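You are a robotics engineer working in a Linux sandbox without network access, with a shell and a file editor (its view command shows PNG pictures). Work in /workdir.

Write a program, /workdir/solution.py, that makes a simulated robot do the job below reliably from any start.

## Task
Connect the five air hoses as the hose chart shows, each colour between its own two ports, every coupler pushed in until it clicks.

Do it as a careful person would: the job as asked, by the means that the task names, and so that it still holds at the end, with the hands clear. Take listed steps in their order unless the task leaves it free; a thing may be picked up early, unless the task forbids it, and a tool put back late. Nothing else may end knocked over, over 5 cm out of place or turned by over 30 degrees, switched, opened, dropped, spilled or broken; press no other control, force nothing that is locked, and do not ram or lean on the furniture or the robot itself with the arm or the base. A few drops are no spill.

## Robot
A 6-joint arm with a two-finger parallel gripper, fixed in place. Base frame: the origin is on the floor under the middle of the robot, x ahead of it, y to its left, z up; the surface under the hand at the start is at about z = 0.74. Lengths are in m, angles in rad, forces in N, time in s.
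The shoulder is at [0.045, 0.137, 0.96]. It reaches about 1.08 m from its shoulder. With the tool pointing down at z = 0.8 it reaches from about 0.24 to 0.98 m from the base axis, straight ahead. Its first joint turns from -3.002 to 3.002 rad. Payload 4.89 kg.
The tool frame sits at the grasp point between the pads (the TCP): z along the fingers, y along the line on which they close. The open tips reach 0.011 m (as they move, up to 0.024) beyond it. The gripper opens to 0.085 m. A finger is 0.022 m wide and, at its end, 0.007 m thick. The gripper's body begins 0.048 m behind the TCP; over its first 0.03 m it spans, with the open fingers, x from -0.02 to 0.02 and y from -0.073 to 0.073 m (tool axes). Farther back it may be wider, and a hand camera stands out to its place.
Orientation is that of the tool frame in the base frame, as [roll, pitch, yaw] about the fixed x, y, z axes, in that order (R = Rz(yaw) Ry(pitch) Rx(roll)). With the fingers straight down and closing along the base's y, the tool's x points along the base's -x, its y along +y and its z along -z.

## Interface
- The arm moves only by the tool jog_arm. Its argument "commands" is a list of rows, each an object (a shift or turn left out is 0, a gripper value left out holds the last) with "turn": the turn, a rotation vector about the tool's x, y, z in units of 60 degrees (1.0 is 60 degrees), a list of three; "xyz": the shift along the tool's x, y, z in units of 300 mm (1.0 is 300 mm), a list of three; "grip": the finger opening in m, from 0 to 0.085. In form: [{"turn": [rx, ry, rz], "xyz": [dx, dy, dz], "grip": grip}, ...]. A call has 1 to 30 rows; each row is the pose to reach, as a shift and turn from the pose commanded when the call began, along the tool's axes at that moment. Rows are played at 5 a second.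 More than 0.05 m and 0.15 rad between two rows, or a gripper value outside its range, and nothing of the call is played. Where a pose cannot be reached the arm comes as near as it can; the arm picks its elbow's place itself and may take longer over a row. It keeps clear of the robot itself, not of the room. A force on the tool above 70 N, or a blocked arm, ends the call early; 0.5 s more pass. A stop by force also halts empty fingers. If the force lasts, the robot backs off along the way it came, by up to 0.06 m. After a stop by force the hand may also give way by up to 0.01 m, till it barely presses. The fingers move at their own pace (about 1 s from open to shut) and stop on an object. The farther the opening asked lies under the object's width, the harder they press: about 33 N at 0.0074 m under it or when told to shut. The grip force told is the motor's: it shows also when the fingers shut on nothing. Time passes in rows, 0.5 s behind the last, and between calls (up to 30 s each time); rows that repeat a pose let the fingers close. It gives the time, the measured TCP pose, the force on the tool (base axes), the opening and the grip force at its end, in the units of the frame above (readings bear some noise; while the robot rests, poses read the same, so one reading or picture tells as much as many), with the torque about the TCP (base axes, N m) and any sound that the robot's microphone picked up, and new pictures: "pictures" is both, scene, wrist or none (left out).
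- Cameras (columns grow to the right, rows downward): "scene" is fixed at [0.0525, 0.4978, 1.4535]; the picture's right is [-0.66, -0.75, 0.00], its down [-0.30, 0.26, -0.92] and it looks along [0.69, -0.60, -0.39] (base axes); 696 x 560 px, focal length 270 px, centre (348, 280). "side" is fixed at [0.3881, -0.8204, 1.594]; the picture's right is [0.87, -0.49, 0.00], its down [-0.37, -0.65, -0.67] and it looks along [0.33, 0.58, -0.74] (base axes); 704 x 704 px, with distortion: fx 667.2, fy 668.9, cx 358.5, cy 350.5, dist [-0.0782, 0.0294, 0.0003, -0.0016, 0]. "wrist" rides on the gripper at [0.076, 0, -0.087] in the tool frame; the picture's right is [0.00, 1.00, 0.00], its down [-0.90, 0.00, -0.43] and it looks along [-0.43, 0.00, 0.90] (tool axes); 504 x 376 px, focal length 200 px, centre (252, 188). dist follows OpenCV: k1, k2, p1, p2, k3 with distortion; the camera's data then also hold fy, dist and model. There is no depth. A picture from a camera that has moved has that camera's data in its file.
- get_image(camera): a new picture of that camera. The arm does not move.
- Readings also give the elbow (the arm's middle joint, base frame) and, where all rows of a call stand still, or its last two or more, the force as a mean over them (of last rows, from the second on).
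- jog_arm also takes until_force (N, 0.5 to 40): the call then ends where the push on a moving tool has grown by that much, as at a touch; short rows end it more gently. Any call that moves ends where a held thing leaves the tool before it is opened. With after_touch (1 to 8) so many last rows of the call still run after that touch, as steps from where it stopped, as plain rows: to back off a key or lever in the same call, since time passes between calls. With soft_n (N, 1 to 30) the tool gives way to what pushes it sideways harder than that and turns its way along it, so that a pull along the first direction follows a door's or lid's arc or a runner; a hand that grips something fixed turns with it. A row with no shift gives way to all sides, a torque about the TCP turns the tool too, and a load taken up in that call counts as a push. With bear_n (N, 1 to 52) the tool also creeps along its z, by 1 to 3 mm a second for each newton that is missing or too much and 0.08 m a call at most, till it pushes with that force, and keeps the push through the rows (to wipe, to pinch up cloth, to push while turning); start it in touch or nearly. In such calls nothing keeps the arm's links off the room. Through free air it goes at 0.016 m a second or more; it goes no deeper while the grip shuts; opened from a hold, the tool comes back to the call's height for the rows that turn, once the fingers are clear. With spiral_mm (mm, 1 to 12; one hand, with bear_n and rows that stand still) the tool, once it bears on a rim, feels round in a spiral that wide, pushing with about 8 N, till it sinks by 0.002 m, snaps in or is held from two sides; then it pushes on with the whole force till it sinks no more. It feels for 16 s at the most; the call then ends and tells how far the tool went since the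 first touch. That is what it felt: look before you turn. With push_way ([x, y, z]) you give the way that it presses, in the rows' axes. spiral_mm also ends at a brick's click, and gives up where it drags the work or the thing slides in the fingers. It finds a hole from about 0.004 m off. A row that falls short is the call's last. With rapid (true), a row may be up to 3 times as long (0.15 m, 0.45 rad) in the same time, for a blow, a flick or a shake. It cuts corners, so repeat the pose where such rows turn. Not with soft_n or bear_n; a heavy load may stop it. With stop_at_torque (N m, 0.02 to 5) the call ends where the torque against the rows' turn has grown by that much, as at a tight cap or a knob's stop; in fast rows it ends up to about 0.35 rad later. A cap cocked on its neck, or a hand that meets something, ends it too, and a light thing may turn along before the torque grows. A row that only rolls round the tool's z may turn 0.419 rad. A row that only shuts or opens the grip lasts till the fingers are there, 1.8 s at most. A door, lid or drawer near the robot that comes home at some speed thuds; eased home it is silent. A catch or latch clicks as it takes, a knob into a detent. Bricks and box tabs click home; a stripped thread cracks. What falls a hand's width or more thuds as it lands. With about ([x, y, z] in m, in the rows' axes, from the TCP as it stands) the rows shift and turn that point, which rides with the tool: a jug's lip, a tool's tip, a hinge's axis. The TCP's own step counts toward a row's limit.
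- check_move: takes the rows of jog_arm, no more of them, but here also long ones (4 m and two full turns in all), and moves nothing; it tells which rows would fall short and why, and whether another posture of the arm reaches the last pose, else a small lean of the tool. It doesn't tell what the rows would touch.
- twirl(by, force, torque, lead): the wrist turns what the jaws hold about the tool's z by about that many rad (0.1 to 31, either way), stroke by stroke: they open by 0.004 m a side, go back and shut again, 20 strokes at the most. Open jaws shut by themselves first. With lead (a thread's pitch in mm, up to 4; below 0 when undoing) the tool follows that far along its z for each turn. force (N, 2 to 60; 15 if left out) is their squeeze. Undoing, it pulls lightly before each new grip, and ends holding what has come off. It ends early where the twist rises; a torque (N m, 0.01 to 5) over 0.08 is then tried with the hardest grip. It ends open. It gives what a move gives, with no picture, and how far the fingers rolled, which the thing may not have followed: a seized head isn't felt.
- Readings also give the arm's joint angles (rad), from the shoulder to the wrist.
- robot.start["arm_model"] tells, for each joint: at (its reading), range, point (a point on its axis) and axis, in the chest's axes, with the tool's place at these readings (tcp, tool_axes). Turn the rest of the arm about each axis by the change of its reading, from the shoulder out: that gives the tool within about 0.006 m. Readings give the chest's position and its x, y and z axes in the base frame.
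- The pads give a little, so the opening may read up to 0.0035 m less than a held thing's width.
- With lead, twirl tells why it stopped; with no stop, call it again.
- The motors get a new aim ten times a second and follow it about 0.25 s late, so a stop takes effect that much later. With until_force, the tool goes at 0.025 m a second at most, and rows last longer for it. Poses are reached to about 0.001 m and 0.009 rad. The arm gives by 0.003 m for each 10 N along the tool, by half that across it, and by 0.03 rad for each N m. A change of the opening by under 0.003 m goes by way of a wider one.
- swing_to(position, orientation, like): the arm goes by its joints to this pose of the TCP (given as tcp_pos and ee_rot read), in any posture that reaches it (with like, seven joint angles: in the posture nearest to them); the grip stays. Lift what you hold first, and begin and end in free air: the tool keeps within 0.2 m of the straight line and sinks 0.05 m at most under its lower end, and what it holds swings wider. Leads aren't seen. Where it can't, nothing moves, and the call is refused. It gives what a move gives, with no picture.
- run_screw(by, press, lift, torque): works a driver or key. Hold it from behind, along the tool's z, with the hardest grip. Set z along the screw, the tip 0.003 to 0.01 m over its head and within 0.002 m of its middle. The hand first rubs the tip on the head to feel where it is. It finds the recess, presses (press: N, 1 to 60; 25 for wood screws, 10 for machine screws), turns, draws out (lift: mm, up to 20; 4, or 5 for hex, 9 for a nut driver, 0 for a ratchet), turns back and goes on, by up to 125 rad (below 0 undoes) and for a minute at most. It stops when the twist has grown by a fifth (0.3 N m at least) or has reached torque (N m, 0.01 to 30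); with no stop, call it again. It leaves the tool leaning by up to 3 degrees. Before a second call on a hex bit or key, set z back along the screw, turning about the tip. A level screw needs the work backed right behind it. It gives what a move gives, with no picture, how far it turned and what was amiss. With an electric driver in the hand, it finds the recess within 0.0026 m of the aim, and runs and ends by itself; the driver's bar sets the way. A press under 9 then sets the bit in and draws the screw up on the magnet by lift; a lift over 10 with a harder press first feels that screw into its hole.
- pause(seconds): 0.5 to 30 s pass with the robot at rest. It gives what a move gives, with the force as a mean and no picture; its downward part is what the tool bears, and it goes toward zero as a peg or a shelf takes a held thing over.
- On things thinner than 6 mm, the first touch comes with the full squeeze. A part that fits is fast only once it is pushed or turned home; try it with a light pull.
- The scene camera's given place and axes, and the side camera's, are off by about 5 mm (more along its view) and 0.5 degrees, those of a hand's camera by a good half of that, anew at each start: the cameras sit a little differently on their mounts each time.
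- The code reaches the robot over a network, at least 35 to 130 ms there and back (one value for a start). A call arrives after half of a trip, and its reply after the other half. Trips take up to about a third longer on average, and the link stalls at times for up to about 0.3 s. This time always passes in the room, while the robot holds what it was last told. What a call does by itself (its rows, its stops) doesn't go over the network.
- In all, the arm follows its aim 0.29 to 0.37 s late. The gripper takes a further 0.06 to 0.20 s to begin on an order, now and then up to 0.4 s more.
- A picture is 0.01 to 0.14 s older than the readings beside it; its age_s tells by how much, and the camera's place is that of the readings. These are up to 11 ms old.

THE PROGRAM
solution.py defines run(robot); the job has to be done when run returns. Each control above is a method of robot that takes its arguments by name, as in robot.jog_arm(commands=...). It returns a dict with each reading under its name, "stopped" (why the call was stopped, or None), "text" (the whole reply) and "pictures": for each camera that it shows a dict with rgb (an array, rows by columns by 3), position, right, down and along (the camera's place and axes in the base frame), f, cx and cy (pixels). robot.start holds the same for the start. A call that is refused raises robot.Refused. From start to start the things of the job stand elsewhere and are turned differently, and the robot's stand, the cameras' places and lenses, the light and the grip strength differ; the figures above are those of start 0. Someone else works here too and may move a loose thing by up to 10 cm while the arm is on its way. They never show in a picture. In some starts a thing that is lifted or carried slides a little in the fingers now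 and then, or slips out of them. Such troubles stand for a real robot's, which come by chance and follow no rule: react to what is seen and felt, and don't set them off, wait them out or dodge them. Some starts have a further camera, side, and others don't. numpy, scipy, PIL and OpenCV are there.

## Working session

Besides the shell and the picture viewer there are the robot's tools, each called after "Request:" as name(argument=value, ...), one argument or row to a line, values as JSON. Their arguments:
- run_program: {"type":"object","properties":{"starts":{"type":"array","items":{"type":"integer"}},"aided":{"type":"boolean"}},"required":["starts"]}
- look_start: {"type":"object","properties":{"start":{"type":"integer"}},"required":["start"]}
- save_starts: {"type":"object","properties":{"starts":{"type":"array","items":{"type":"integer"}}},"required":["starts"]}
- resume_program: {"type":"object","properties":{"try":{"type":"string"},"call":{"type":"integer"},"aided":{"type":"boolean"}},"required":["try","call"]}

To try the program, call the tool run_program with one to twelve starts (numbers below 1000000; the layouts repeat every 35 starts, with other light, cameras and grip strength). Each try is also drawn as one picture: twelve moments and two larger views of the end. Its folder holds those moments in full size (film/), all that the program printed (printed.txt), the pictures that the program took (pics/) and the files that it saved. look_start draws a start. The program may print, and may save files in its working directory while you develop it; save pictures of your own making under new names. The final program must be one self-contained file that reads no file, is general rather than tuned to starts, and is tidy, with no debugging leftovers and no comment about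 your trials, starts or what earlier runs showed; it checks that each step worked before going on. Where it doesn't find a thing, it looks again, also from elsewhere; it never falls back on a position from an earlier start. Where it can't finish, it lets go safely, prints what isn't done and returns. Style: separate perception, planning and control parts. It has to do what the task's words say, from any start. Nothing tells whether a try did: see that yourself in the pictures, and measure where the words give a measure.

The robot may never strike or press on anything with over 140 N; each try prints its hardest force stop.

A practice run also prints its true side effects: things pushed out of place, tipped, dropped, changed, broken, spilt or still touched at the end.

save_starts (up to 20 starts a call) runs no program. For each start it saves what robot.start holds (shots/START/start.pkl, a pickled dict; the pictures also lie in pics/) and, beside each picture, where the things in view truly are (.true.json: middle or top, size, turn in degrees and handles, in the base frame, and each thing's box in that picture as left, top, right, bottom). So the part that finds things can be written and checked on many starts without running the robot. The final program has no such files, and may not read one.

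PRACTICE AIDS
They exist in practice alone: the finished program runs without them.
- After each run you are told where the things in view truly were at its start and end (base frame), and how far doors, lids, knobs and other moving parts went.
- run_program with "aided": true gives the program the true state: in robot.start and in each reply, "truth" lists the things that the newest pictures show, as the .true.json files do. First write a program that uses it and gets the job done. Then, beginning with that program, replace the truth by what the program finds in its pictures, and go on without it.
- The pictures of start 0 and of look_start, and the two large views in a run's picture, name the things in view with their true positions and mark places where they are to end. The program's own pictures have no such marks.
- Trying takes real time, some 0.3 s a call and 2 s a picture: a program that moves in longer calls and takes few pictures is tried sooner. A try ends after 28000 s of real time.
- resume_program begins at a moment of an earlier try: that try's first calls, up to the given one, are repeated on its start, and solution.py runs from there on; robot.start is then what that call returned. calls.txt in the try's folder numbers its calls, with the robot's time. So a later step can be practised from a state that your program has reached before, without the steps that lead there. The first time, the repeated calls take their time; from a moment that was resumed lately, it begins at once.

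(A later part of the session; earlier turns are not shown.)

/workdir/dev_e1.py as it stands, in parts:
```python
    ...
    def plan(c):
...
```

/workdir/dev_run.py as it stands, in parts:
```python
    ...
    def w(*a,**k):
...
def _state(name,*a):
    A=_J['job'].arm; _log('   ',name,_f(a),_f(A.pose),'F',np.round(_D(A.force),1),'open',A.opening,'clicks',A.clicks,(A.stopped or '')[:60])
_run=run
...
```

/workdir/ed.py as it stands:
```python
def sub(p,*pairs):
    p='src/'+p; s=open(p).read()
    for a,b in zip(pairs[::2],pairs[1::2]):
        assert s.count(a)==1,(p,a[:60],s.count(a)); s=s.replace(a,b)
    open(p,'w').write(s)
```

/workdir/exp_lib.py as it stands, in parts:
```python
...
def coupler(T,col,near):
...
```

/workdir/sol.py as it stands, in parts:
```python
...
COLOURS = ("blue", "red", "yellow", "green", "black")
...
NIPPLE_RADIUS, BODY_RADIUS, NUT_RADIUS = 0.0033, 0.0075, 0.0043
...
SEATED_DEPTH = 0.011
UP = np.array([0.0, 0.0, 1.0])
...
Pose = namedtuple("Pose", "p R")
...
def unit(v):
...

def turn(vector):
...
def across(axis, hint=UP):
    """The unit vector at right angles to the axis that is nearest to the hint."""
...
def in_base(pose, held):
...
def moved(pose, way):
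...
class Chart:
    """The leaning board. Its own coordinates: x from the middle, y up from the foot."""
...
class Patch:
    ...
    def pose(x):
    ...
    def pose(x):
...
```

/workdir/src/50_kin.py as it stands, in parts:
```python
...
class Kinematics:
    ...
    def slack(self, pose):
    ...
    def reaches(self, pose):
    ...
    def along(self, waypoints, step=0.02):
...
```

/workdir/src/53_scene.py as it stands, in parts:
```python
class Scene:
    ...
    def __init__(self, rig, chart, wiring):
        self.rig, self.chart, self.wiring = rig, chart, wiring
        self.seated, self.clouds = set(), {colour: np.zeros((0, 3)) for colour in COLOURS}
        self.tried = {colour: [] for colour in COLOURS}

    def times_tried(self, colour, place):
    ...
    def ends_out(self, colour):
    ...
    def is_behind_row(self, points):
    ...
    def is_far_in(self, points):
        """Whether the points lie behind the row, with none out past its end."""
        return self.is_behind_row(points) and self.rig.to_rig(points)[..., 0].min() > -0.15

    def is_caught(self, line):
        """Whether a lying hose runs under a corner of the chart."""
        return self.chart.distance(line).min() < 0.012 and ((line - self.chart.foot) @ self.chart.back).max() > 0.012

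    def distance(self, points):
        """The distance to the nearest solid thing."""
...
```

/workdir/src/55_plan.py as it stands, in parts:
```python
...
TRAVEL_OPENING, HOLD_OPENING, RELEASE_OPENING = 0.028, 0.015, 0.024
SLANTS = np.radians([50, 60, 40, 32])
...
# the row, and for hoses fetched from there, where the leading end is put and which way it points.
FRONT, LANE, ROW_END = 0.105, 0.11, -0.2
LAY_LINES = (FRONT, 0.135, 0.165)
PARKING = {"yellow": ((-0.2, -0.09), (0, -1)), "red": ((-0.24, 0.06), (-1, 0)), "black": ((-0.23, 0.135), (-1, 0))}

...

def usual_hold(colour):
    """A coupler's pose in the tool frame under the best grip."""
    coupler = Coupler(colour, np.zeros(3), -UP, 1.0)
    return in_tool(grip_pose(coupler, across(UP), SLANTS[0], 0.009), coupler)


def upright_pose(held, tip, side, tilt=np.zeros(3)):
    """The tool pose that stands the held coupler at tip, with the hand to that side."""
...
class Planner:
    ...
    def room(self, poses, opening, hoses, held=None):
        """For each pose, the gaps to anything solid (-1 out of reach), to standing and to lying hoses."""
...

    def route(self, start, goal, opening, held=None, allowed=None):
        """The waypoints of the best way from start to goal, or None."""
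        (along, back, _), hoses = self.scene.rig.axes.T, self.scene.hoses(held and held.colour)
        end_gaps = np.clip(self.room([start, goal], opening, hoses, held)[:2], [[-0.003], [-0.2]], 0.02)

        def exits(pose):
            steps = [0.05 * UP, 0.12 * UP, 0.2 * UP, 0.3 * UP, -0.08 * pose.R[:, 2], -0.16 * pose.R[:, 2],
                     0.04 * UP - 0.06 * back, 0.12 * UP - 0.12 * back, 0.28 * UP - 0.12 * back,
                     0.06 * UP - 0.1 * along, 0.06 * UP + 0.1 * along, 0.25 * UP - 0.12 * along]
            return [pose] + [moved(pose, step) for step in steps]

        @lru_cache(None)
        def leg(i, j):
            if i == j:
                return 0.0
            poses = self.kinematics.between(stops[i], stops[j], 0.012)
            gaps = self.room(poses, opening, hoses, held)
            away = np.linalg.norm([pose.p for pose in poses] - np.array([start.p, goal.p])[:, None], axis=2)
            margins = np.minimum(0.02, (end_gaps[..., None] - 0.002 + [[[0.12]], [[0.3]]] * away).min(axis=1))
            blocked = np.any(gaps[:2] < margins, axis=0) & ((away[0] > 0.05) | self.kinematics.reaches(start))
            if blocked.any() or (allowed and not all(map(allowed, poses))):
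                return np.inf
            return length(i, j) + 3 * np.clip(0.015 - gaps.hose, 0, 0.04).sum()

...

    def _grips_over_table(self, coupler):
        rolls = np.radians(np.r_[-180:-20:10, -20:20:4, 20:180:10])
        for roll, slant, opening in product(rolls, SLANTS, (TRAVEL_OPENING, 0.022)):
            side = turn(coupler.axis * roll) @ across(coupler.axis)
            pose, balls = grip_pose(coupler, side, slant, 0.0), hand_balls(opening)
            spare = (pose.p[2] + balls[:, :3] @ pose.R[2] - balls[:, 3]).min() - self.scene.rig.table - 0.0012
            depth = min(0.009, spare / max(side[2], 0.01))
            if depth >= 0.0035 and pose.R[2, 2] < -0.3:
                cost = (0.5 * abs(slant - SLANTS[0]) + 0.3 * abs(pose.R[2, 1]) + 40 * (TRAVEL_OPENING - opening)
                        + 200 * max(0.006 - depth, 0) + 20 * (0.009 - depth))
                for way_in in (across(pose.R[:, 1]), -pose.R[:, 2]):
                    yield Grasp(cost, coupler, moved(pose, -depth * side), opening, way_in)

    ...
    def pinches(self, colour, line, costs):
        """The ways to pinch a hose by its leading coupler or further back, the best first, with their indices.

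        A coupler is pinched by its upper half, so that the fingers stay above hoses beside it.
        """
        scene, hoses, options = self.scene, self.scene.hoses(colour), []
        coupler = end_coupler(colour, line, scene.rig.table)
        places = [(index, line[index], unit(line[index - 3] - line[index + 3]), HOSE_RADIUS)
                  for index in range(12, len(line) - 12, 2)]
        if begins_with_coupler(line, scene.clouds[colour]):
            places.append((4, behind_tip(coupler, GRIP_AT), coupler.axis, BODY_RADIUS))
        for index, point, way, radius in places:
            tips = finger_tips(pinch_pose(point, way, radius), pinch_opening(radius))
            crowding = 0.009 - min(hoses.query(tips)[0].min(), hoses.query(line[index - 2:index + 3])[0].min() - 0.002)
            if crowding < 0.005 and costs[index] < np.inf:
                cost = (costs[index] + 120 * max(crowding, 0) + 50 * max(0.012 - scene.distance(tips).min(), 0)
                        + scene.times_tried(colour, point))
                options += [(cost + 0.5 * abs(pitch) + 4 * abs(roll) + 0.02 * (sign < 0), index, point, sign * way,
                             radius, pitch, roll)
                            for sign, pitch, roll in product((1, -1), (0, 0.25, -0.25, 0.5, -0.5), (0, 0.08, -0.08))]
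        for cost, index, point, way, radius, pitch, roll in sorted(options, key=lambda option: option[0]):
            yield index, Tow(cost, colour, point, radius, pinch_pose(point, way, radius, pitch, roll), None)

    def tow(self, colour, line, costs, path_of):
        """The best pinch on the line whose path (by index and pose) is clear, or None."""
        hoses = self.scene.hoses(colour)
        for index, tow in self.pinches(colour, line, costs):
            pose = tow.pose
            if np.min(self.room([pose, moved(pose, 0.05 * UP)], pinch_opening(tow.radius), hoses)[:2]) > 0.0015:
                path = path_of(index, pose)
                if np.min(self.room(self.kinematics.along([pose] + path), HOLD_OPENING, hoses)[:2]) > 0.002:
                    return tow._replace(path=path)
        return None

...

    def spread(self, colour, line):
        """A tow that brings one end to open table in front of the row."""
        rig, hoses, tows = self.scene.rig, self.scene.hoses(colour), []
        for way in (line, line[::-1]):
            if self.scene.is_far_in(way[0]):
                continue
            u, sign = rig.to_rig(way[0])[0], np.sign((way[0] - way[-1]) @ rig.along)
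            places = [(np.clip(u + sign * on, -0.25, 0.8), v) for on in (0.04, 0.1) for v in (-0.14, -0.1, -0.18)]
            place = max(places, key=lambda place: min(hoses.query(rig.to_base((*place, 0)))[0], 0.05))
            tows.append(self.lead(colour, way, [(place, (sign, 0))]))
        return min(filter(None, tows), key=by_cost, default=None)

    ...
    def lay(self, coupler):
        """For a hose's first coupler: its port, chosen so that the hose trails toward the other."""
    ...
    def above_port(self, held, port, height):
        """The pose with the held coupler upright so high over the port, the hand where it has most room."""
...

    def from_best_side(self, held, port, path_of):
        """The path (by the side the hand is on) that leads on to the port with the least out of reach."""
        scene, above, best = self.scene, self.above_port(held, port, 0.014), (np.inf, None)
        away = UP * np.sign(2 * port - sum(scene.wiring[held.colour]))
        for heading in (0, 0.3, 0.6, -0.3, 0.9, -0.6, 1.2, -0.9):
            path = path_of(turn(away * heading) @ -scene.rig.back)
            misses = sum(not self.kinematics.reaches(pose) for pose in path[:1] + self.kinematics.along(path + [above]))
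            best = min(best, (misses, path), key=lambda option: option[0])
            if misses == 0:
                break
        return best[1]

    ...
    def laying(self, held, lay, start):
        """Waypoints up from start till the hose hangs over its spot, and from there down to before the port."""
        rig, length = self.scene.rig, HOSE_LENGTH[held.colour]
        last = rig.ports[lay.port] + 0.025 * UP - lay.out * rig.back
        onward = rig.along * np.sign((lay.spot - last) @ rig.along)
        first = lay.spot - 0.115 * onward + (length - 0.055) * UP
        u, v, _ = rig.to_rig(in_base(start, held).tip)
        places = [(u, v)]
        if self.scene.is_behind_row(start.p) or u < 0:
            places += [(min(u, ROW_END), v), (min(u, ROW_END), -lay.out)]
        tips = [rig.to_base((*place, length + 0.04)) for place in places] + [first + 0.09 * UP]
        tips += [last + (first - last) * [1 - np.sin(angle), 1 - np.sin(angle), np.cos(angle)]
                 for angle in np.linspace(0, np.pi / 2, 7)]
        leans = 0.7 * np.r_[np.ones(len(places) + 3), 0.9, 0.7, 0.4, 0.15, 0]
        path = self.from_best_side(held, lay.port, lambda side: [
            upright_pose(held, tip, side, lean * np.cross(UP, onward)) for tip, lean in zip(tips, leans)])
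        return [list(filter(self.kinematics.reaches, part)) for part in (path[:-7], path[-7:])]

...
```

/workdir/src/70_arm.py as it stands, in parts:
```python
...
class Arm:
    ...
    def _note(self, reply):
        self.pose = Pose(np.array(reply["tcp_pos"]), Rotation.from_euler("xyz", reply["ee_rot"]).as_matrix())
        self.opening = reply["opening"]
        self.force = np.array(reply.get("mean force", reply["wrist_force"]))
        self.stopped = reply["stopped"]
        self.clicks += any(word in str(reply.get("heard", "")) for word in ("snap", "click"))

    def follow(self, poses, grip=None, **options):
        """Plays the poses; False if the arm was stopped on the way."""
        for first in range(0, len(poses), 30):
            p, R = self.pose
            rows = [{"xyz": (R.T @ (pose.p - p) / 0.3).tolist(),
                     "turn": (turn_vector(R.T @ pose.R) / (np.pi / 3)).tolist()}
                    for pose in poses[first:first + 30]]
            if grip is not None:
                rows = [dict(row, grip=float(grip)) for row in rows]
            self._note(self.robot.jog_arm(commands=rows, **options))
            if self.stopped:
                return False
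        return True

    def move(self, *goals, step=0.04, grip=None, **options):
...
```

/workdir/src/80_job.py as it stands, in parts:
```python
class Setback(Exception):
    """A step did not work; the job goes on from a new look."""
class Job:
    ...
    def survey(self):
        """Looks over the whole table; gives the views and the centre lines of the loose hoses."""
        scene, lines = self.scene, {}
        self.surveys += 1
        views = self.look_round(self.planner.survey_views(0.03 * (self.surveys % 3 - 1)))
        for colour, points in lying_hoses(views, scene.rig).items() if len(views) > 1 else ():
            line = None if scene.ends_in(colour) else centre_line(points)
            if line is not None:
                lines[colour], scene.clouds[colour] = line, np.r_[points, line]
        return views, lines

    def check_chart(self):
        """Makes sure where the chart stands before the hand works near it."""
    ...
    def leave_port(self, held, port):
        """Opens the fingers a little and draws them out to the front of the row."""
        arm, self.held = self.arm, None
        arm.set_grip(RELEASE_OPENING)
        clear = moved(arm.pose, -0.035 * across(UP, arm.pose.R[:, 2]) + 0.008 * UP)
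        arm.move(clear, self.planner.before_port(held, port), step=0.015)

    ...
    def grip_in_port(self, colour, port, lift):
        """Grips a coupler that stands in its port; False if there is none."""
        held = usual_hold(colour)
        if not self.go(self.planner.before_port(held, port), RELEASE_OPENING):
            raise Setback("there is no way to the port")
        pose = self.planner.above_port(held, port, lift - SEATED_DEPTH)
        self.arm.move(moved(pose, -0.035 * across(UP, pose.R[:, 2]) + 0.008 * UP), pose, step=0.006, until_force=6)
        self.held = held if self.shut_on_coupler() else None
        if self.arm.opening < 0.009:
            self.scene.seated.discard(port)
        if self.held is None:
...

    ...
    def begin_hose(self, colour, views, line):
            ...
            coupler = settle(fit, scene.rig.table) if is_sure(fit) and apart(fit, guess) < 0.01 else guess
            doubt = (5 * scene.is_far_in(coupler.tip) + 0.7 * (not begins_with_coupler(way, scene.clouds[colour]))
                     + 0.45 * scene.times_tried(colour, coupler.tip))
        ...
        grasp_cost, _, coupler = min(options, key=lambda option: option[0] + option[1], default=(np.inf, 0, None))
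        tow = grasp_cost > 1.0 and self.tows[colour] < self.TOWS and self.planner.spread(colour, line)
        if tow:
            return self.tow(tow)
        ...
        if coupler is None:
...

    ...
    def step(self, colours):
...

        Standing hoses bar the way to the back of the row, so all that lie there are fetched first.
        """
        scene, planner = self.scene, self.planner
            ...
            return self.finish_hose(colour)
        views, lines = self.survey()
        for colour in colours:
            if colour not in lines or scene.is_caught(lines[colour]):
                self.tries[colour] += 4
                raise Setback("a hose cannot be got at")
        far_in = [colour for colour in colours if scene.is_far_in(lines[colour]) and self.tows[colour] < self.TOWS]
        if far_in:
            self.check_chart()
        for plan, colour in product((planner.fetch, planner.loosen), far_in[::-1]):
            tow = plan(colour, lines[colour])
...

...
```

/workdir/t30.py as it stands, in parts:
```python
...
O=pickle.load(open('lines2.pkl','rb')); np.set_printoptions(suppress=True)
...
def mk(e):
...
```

```bash
cd /workdir && python - <<'E'
from ed import sub
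sub('70_arm.py','''self.stopped = reply["stopped"]''','''self.stopped = reply["stopped"] or "out of reach" in reply["text"]''',
'False if the arm was stopped on the way."""','False if the arm was stopped on the way or fell short."""')
sub('53_scene.py','''[..., 0].min() > -0.15''','''[..., 0].min() > -0.12''',
'''        self.tried = {colour: [] for colour in COLOURS}
''','''        self.tried, self.caught = {colour: [] for colour in COLOURS}, set()
''',
'''    def is_caught(self, line):
        """Whether a lying hose runs under a corner of the chart."""
        return self.chart.distance(line).min() < 0.012 and ((line - self.chart.foot) @ self.chart.back).max() > 0.012
''','''    def note_line(self, colour, line, points):
        """A hose that runs in under a corner of the chart counts as caught until it is seen clear of it."""
        self.clouds[colour] = np.r_[points, line]
        if self.chart.distance(line).min() > 0.008:
            self.caught.discard(colour)
        elif ((line - self.chart.foot) @ self.chart.back).max() > 0.012:
            self.caught.add(colour)
''')
sub('55_plan.py','''FRONT, LANE, ROW_END = 0.105, 0.11, -0.2''','''FRONT, LANE, ROW_END = 0.105, 0.11, -0.17''',
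'''PARKING = {"yellow": ((-0.2, -0.09), (0, -1)), "red": ((-0.24, 0.06), (-1, 0)), "black": ((-0.23, 0.135), (-1, 0))}''',
'''PARKING = {"yellow": ((-0.175, -0.085), (0, -1)), "red": ((-0.165, 0.11), (-1, 0)), "black": ((-0.17, 0.16), (-1, 0))}''',
'''def usual_hold(colour):
    """A coupler's pose in the tool frame under the best grip."""''','''def usual_hold(colour, slant=SLANTS[0]):
    """A coupler's pose in the tool frame under a full grip."""''','across(UP), SLANTS[0], 0.009), coupler)','across(UP), slant, 0.009), coupler)',
'''        end_gaps = np.clip(''','''        if not self.kinematics.reaches(start):
            inside = self.back_in_reach(start, opening, hoses, held)
            rest = inside and self.route(inside, goal, opening, held, allowed)
            return rest and [inside] + rest
        end_gaps = np.clip(''',
'''            blocked = np.any(gaps[:2] < margins, axis=0) & ((away[0] > 0.05) | self.kinematics.reaches(start))
            if blocked.any() or (''','''            if np.any(gaps[:2] < margins) or (''',
'''    def route(self, start''','''    def back_in_reach(self, pose, opening, hoses, held):
        """For a pose at a limit of the arm: a pose near it that is free and in reach, or None."""
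        ways = unit(np.array([way for way in product((0, 1, -1), (0, 1, -1), (1, 0)) if any(way)]))
        poses = list(filter(self.kinematics.reaches, [moved(pose, far * way) for far in (0.015, 0.03, 0.06) for way in ways]))
        return poses[np.minimum(self.room(poses, opening, hoses, held).solid, 0.003).argmax()] if poses else None

    def route(self, start''',
'''        for roll, slant, opening in product(rolls, SLANTS, (TRAVEL_OPENING, 0.022)):''','''        slants = {slant: 0.5 * abs(slant - SLANTS[0]) + self.strain(usual_hold(coupler.colour, slant)) for slant in SLANTS}
        for roll, slant, opening in product(rolls, slants, (TRAVEL_OPENING, 0.022)):''',
'cost = (0.5 * abs(slant - SLANTS[0]) + 0.3','cost = (slants[slant] + 0.3',
'''    def _grips_over_table(self''','''    def strain(self, held):
        """A cost for how near its limits the arm has to work to plug a coupler that it holds so."""
        rig = self.scene.rig
        tips = rig.ports[self.scene.ends_out(held.colour)] - 0.03 * rig.back - SEATED_DEPTH * UP
        return 15 * max([0] + [0.01 - self.kinematics.slack(upright_pose(held, tip, -rig.back)) for tip in tips])

    def _grips_over_table(self''',
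'''    def from_best_side(self''','''    def off_port(self, held, port):
        """The pose with the open fingers just drawn off a coupler in its port."""
        seat = self.above_port(held, port, -SEATED_DEPTH)
        poses = [moved(seat, lift * UP - 0.035 * across(UP, seat.R[:, 2])) for lift in (0.008, 0.02, 0.032)]
        return next(filter(self.kinematics.reaches, poses), poses[-1])

    def from_best_side(self''',
'''        places = [(u, v)]
        if self.scene.is_behind_row(start.p) or u < 0:
            places += [(min(u, ROW_END), v), (min(u, ROW_END), -lay.out)]
''','''        places = [(u, v)]
        if self.scene.is_behind_row(start.p) and not self.scene.seated:
            places = [(u - 0.1 * in_base(start, held).axis @ rig.along, min(v, LANE))]
        elif self.scene.is_behind_row(start.p) or u < 0:
            places += [(min(u, ROW_END), v), (min(u, ROW_END), -lay.out)]
''',
'''                            for sign, pitch, roll in product((1, -1), (0, 0.25, -0.25, 0.5, -0.5), (0, 0.08, -0.08))]''',
'''                            for sign, pitch, roll in product((1, -1), (0, 0.25, -0.25, 0.5, -0.5), rolls)]''',
'''                options += [(cost + 0.5 * abs(pitch)''','''                rolls = (0, 0.08, -0.08) + (0.16, -0.16, 0.28, -0.28) * (radius == BODY_RADIUS)
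                options += [(cost + 0.5 * abs(pitch)''',
'''    def tow(self, colour, line, costs, path_of):
        """The best pinch on the line whose path (by index and pose) is clear, or None."""''','''    def tow(self, colour, line, costs, path_of, least_gap=0.002):
        """The best pinch on the line whose path (by index and pose) keeps the gap, or None."""''',
'''                if np.min(self.room(self.kinematics.along([pose] + path), HOLD_OPENING, hoses)[:2]) > 0.002:
                    return tow._replace(path=path)''','''                if path and np.min(self.room(self.kinematics.along([pose] + path), HOLD_OPENING, hoses)[:2]) > least_gap:
                    return tow._replace(path=path)''',
'''    def spread(self, colour, line):''','''    def unthread(self, colour, line):
        """The next tow for a hose that is jammed in the fold between the chart's board and its base.

        The chart is so light that it follows any pull. So the end that comes out at its side is swung
        into line with the fold, and then levered out of it: the hand tilts, and holds the board's edge
        back with its knuckle. If that is out of reach, the corner is first drawn a little nearer.
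        """
        chart = self.scene.chart
        out = chart.right * np.sign((line[chart.distance(line).argmin()] - chart.foot) @ chart.right)
        line = max(line, line[::-1], key=lambda way: way[0] @ out)
        x, y = np.array([out, chart.back]) @ (line - chart.foot - chart.HALF_WIDTH * out).T
        fold = np.argmax((x < 0) & (y < 0))

        def swing(index, pose):
            spoke = line[index] - line[fold]
            angle = np.arctan2(spoke @ chart.back + 0.015, spoke @ out) * np.cross(chart.back, out)
            return [Pose(line[fold] + R @ (pose.p - line[fold]) + 0.005 * UP, R @ pose.R)
                    for R in turn(np.outer([0, 0.5, 1], angle))]

        def lever(index, pose):
            tip = line[index] + (0.01 - y[index]) * chart.back + 0.008 * UP
            path = [Pose(tip + way + R @ (pose.p - line[index]), R @ pose.R) for R, way in
                    ((turn(tilt * np.cross(out, UP)), (0.065 * np.sin(tilt)) * out + 0.008 * tilt * UP)
                     for tilt in (0, 0.3, 0.6, 0.85))]
            return pose.R[:, 0] @ out > 0 and path + [moved(path[-1], 0.01 * out - 0.03 * chart.back)]

        def draw(index, pose):
            return [moved(pose, 0.005 * UP - step * chart.back) for step in (0, 0.05)]

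        outside, inside = np.where(x > 0.015, 0, np.inf), np.where(y < -0.015, -5 * x, np.inf)
        if y[np.argmax(x < 0.025)] > 0.02:
            tow = self.tow(colour, line, outside - 5 * x, swing)
        else:
            tow = self.tow(colour, line, outside + 40 * x + np.where(x < 0.04, 0, np.inf), lever, -0.1)
        return tow or self.tow(colour, line, inside, draw)

    def spread(self, colour, line):''')
sub('80_job.py','''                lines[colour], scene.clouds[colour] = line, np.r_[points, line]
''','''                lines[colour] = line
                scene.note_line(colour, line, points)
''','''        clear = moved(arm.pose, -0.035 * across(UP, arm.pose.R[:, 2]) + 0.008 * UP)
        arm.move(clear, self''','''        arm.move(self.planner.off_port(held, port), self''',
'''self.arm.move(moved(pose, -0.035 * across(UP, pose.R[:, 2]) + 0.008 * UP), pose,''','''self.arm.move(self.planner.off_port(held, port), pose,''',
'''(5 * scene.is_far_in(coupler.tip) + 0.7''','''(5 * (any(scene.seated) and scene.is_far_in(coupler.tip)) + 0.7''',
'''        tow = grasp_cost > 1.0 and self.tows[colour] < self.TOWS and self.planner.spread(colour, line)
''','''        plan = self.planner.loosen if scene.is_far_in(line) else self.planner.spread
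        tow = grasp_cost > 1.0 and self.tows[colour] < self.TOWS and plan(colour, line)
''',
'''        Standing hoses bar the way to the back of the row, so all that lie there are fetched first.
''','''        Standing hoses bar the way to the back of the row. So of those that lie there, the one for the
        row's far end is connected first of all, after the others have been fetched.
''','''            if colour not in lines or scene.is_caught(lines[colour]):
                self.tries[colour] += 4
                raise Setback("a hose cannot be got at")
        far_in = [colour for colour in colours if scene.is_far_in(lines[colour]) and self.tows[colour] < self.TOWS]
        if far_in:
            self.check_chart()
''','''            if colour not in lines:
                self.tries[colour] += 4
                raise Setback("a hose is not to be seen")
        for colour in filter(scene.caught.__contains__, colours):
            tow = self.tows[colour] < self.TOWS and planner.unthread(colour, lines[colour])
            if tow:
                return self.tow(tow)
            self.tries[colour] += 4
            raise Setback("a hose is caught under the chart")
        far_in = [colour for colour in colours if scene.is_far_in(lines[colour]) and self.tows[colour] < self.TOWS]
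        first = max(colours, key=scene.wiring.get)
        if first in far_in and not scene.seated and self.tries[first] + self.tows[first] < 5:
            far_in.remove(first)
            colours = [first]
''','''        views, lines = self.survey()
        for colour in colours:''','''        if self.surveys and not scene.seated:
            self.check_chart()
        views, lines = self.survey()
        for colour in colours:''')
E
sed -i 's/(any(scene.seated) and/(bool(scene.seated) and/' src/80_job.py
sed -i "s/(A.stopped or '')\[:60\]/str(A.stopped or '')[:60]/" dev_run.py
./build.sh; cat > t32.py <<'E'
from t30 import *
for k in (5,10,15):
    e=O[k]; rig=e['rig']; sc,P=mk(e); col='red' if k==10 else 'black'; L=e['lines'][col]; ch=sc.chart
    out=ch.right*np.sign((L[ch.distance(L).argmin()]-ch.foot)@ch.right); c=ch.foot+.21*out; A=np.array([out,ch.back,UP])
    F=lambda p:(A@(p-c)*1e3).round().astype(int).tolist()
    for sh in (0,.03,.05):
        ch2=Chart(ch.foot-sh*ch.back,ch.yaw); sc.chart=ch2; c=ch2.foot+.21*out; L2=L-sh*ch.back; sc.clouds[col]=np.r_[e['cov'][col],L]-sh*ch.back
        t=time.time(); T=P.unthread(col,L2); print(k,sh,T and (round(T.cost,2),T.radius,F(T.point),(A@T.pose.R[:,2]).round(2),len(T.path),F(T.path[-1].p)),round(time.time()-t))
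        L3=max(L2,L2[::-1],key=lambda w:w[0]@out).copy(); xy=(L3-c)@A.T; f=np.argmax(xy[:,1]<0); L3[:f]=L3[f]+np.arange(f,0,-1)[:,None]*.005*unit(out+.08*ch.back)
        sc.clouds[col]=L3; T=P.unthread(col,L3); print('   lever',T and (round(T.cost,2),T.radius,F(T.point),(A@T.pose.R[:,2]).round(2),len(T.path),F(T.path[-1].p)))
E
python t32.py
```

```text
5 0 (np.float64(0.45), 0.0075, [91, 91, 5], array([ 0.29,  0.41, -0.87]), 3, [118, -18, 35]) 0
   lever (np.float64(1.31), 0.0025, [22, 3, 0], array([-0.01,  0.08, -1.  ]), 5, [64, -22, 31])
5 0.03 (np.float64(0.13), 0.0075, [91, 91, 5], array([ 0.34,  0.35, -0.87]), 3, [118, -17, 34]) 0
   lever (np.float64(1.29), 0.0025, [32, 4, 0], array([ 0.,  0., -1.]), 5, [75, -20, 30])
5 0.05 (np.float64(0.0), 0.0075, [91, 91, 5], array([ 0.15,  0.21, -0.97]), 3, [125, -17, 35]) 0
   lever (np.float64(1.24), 0.0025, [22, 3, 0], array([-0.48, -0.04, -0.88]), 5, [64, -20, 33])
10 0 (np.float64(0.45), 0.0025, [-65, -34, 1], array([ 0.23,  0.1 , -0.97]), 2, [-61, -82, 29]) 0
   lever (np.float64(0.45), 0.0025, [-65, -34, 1], array([ 0.23,  0.1 , -0.97]), 2, [-61, -82, 29])
10 0.03 (np.float64(0.73), 0.0025, [-120, -56, 1], array([-0.24, -0.07, -0.97]), 2, [-125, -108, 29]) 1
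   lever (np.float64(0.73), 0.0025, [-120, -56, 1], array([-0.24, -0.07, -0.97]), 2, [-125, -108, 29])
10 0.05 (np.float64(1.0), 0.0075, [52, 58, 5], array([ 0.01,  0.36, -0.93]), 3, [80, -22, 39]) 0
   lever (np.float64(1.33), 0.0025, [25, 0, 0], array([-0.01,  0.08, -1.  ]), 5, [67, -22, 31])
15 0 (np.float64(-0.43), 0.0075, [87, 61, 6], array([ 0.,  0., -1.]), 3, [103, -13, 34]) 0
   lever (np.float64(1.23), 0.0025, [25, 1, 0], array([-0.48, -0.04, -0.88]), 5, [67, -20, 33])
15 0.03 (np.float64(-0.43), 0.0075, [87, 61, 6], array([ 0.,  0., -1.]), 3, [103, -13, 34]) 0
   lever (np.float64(1.5), 0.0025, [25, 1, 0], array([-0.25, -0.02, -0.97]), 5, [63, -20, 27])
15 0.05 (np.float64(-0.24), 0.0025, [49, 44, 1], array([ 0.,  0., -1.]), 3, [61, -15, 27]) 0
   lever (np.float64(0.87), 0.0025, [-175, -78, 1], array([ 0.,  0., -1.]), 2, [-175, -128, 27])
```

```bash
cd /workdir; ls; wc -l src/*.py; cat build.sh; cat dev_log.py dev_run.py
```

```text
boxes.py
build.sh
clouds.pkl
cr.py
ct.py
d1.py
d2.py
d3.py
dev_e1.py
dev_e2.py
dev_e3.py
dev_e4.py
dev_e5.py
dev_e6.py
dev_log.py
dev_run.py
dev_survey.py
dev_x1.py
dev_x2.py
dl.py
ed.py
ev.py
exp_lib.py
inks
lay.pkl
lay.py
lines.pkl
lines2.pkl
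mo.py
mont.py
paths.pkl
pics
runs
sh.py
shots
show.py
sl.py
sol.py
solution.py
src
src_old
start0
surv.pkl
t.py
t10.py
t11.py
t12.py
t13.py
t14.py
t15.py
t16.py
t17.py
t18.py
t19.py
t2.py
t20.py
t21.py
t22.py
t23.py
t24.py
t25.py
t26.py
t27.py
t28.py
t29.py
t3.py
t30.py
t31.py
t32.py
t4.py
t5.py
t6.py
t7.py
t8.py
t9.py
t_chart.py
t_find.py
t_rig.py
tr.py
v
xl.sh
  139 src/10_head.py
   26 src/15_hand.py
  183 src/20_view.py
   84 src/25_chart.py
   84 src/28_trace.py
  235 src/30_hose.py
   84 src/50_kin.py
   69 src/53_scene.py
  436 src/55_plan.py
   92 src/70_arm.py
  410 src/80_job.py
 1842 total
#!/bin/bash
# build.sh [dev tail]: solution.py = src parts (+ dev tail)
cat src/*.py > sol.py
cat sol.py $@ > solution.py


import pickle as _pk
class Spy:
    def __init__(s, robot):
        s.robot=robot; s.start=robot.start; s.Refused=robot.Refused; s.log=[]; s.last={k:v for k,v in robot.start.items() if k!='pictures'}; s.tag=''; s.n=0
    def __getattr__(s, name):
        def call(**kw):
            r=getattr(s.robot,name)(**kw); s.n+=1
            if 'tcp_pos' in r: s.last={k:v for k,v in r.items() if k!='pictures'}
            if r.get('pictures'):
                e=dict(s.last); e.update(pictures=r['pictures'],truth=r.get('truth'),tag=s.tag,call=s.n); s.log.append(e)
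            return r
        return call
    def save(s):
        for e in s.log:
            for p in e['pictures'].values():
                if 'rgb' in p and p['rgb'].ndim==3: p['png']=cv2.imencode('.png',p['rgb'])[1]; p.pop('rgb')
        _pk.dump({'start':{k:v for k,v in s.start.items() if k!='pictures'},'log':s.log},open('log.pkl','wb'))

np.set_printoptions(suppress=True)
import time as _t, traceback as _tb, sys as _sys
def _f(x):
    if isinstance(x,Coupler): return f'C({x.colour} {_f(_R(x.tip)*1e3,)} {np.round(_D(x.axis),2)} {x.score:.2f})'
    if isinstance(x,Grasp): return f'G({x.cost:.2f} w{x.opening} z{np.round(_D(x.pose.R[:,2]),2)} yz{x.pose.R[2,1]:.2f})'
    if isinstance(x,Lay): return f'L({x.cost:.2f} p{x.port} {_f(_R(x.spot)*1e3)})'
    if isinstance(x,Tow): return f'T({x.colour} {x.cost:.2f} r{x.radius} {_f(_R(x.point)*1e3)} z{x.pose.R[2,2]:.2f} to {_f(x.path[-1])})'
    if isinstance(x,Pose): return f'P({_f(_R(x.p)*1e3)})'
    if isinstance(x,View): return 'V'
    if isinstance(x,np.ndarray): return str(np.round(x,1 if np.abs(x).max(initial=0)>3 else 4)+0) if x.size<7 else f'arr{x.shape}'
    if isinstance(x,(list,tuple)): return '['+' '.join(map(_f,x[:4]))+(f' ..{len(x)}' if len(x)>4 else '')+']'
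    if isinstance(x,float): return f'{x:.4f}'
    return str(x)[:90]
_J={}; _MAXSB=6; _MAXT=2000
def _R(p): return _J['job'].scene.rig.to_rig(p) if _J['job'].scene and np.linalg.norm(p)>0.2 else p
def _D(p): return p@_J['job'].scene.rig.axes if _J['job'].scene else p
def _log(*a): print(_J['spy'].n,f"{_J['spy'].last.get('t',0):.0f}",*a,file=_J['F'],flush=True)
def _trace(owner,name,args=True,result=True,before=None,after=None):
    g=owner[name] if isinstance(owner,dict) else getattr(owner,name)
    def w(*a,**k):
        b=a if isinstance(owner,dict) else a[1:]
        if before: before(name,*b)
        t=_t.process_time()
        try: r=g(*a,**k)
        finally:
            if after: after(name,*b)
        dt=_t.process_time()-t
        if args or result: _log(name,_f(b) if args else '','->',_f(r) if result else '',f'{dt:.0f}s' if dt>2 else '')
        return r
    if isinstance(owner,dict): owner[name]=w
    else: setattr(owner,name,w)
def _tc(T,col):
    H=[t for t in T if t['name']==col+' hose']; out=[]
    for t in T:
        if t['name']==col+' coupler' and H:
            c=np.array(t['centre']); e=min(H[0]['corners'],key=lambda e:np.linalg.norm(c-e)); a=unit(c-e); out.append(Coupler(col,c+a*0.0195,a,1))
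    return out
def _tag(name,*a): _J['spy'].tag=name
def _side(name,*a):
    s=_J['spy']; s.tag=name
    if 'side' in s.start['pictures']: s.get_image(camera='side')
def _state(name,*a):
    A=_J['job'].arm; _log('   ',name,_f(a),_f(A.pose),'F',np.round(_D(A.force),1),'open',A.opening,'clicks',A.clicks,str(A.stopped or '')[:60])
_run=run
def run(robot):
    spy=_J['spy']=Spy(robot); _J['F']=open('log.txt','w'); t0=_t.time()
    init=Job.__init__
    def new(self,r): _J['job']=self; init(self,r)
    Job.__init__=new
    G=globals()
    for n in ('survey','check_chart','pick','check_seats'): _trace(Job,n,False,False,_tag)
    _trace(Job,'inspect',before=_tag); _trace(Job,'free_couplers',False); _trace(Job,'check_hold',False,False,before=_tag)
    _trace(Job,'tow',False,False,before=lambda n,*a:(_tag(n),_log('TOW',_f(a))),after=_side)
    _trace(Job,'lay_down',False,False,before=lambda n,*a:_log('LAY',_f(a)),after=_side)
    _trace(Job,'plug',False,False,before=lambda n,*a:_log('PLUG',_J['job'].held.colour,a[0],_f(_J['job'].held)),after=_side)
    _trace(Job,'grip_in_port'); _trace(Arm,'is_held_down',False)
    for n in ('fit_held','match','hose_offset'): _trace(G,n,False)
    _trace(G,'seat_lift')
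    sv=Job.survey
    def survey(self):
        v,L=sv(self); _log('lines',len(v),*[(c[:3],len(l)*5,*(_R(l[[0,-1]])[:,:2]*1e3).round().astype(int).tolist()) for c,l in L.items()]); return v,L
    Job.survey=survey
    for n in ('shift','set_grip','feel_in'): _trace(Arm,n,False,False,after=_state)
    _trace(Job,'carry',False,False,after=lambda n,*a:(_state(n),len(a)>2 and _side(n)))
    gr=Planner.grasps
    def grasps(self,c):
        r=gr(self,c); _log('grasps',_f(c),_f(r[:1])); return r
    Planner.grasps=grasps
    ro=Planner.route
    def route(self,*a,**k):
        r=ro(self,*a,**k)
        if r is None or len(a)>3: _log('route',_f(a[:2]),_f(r))
        return r
    Planner.route=route
    fo=Arm.follow
    def follow(self,*a,**k):
        r=fo(self,*a,**k)
        if 'bear_n' in k or (self.stopped and k.get('until_force',12)==12): _log('FOLLOW','SPIRAL' if 'bear_n' in k else k,' | '.join(l for l in spy.last['text'].split('\n') if not l.startswith(('t:','tcp','ee_','joint','elbow','chest','wrist_t','grasp')))[:330])
        return r
    Arm.follow=follow
    rec=Job.recover; _J['sb']=0
    def recover(self):
        _log('SETBACK',_sys.exc_info()[1]); _side('setback'); rec(self); _J['sb']+=1
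        if _J['sb']>=_MAXSB or spy.last['t']>_MAXT: raise KeyboardInterrupt
    Job.recover=recover
    if 'patch' in G: G['patch']()
    try: _run(spy)
    except KeyboardInterrupt: print('ABORT')
    except Exception: _log(_tb.format_exc()); print('CRASH')
    finally:
        _side('end'); _log('real',_t.time()-t0); sc=_J['job'].scene
        if sc: _pk.dump((sc.rig.origin,sc.rig.yaw,_J['job'].arm.mount.shift,_J['job'].arm.mount.twist),open('cal.pkl','wb')); _pk.dump((sc.chart.foot,sc.chart.yaw),open('chart.pkl','wb'))
        spy.save()
```

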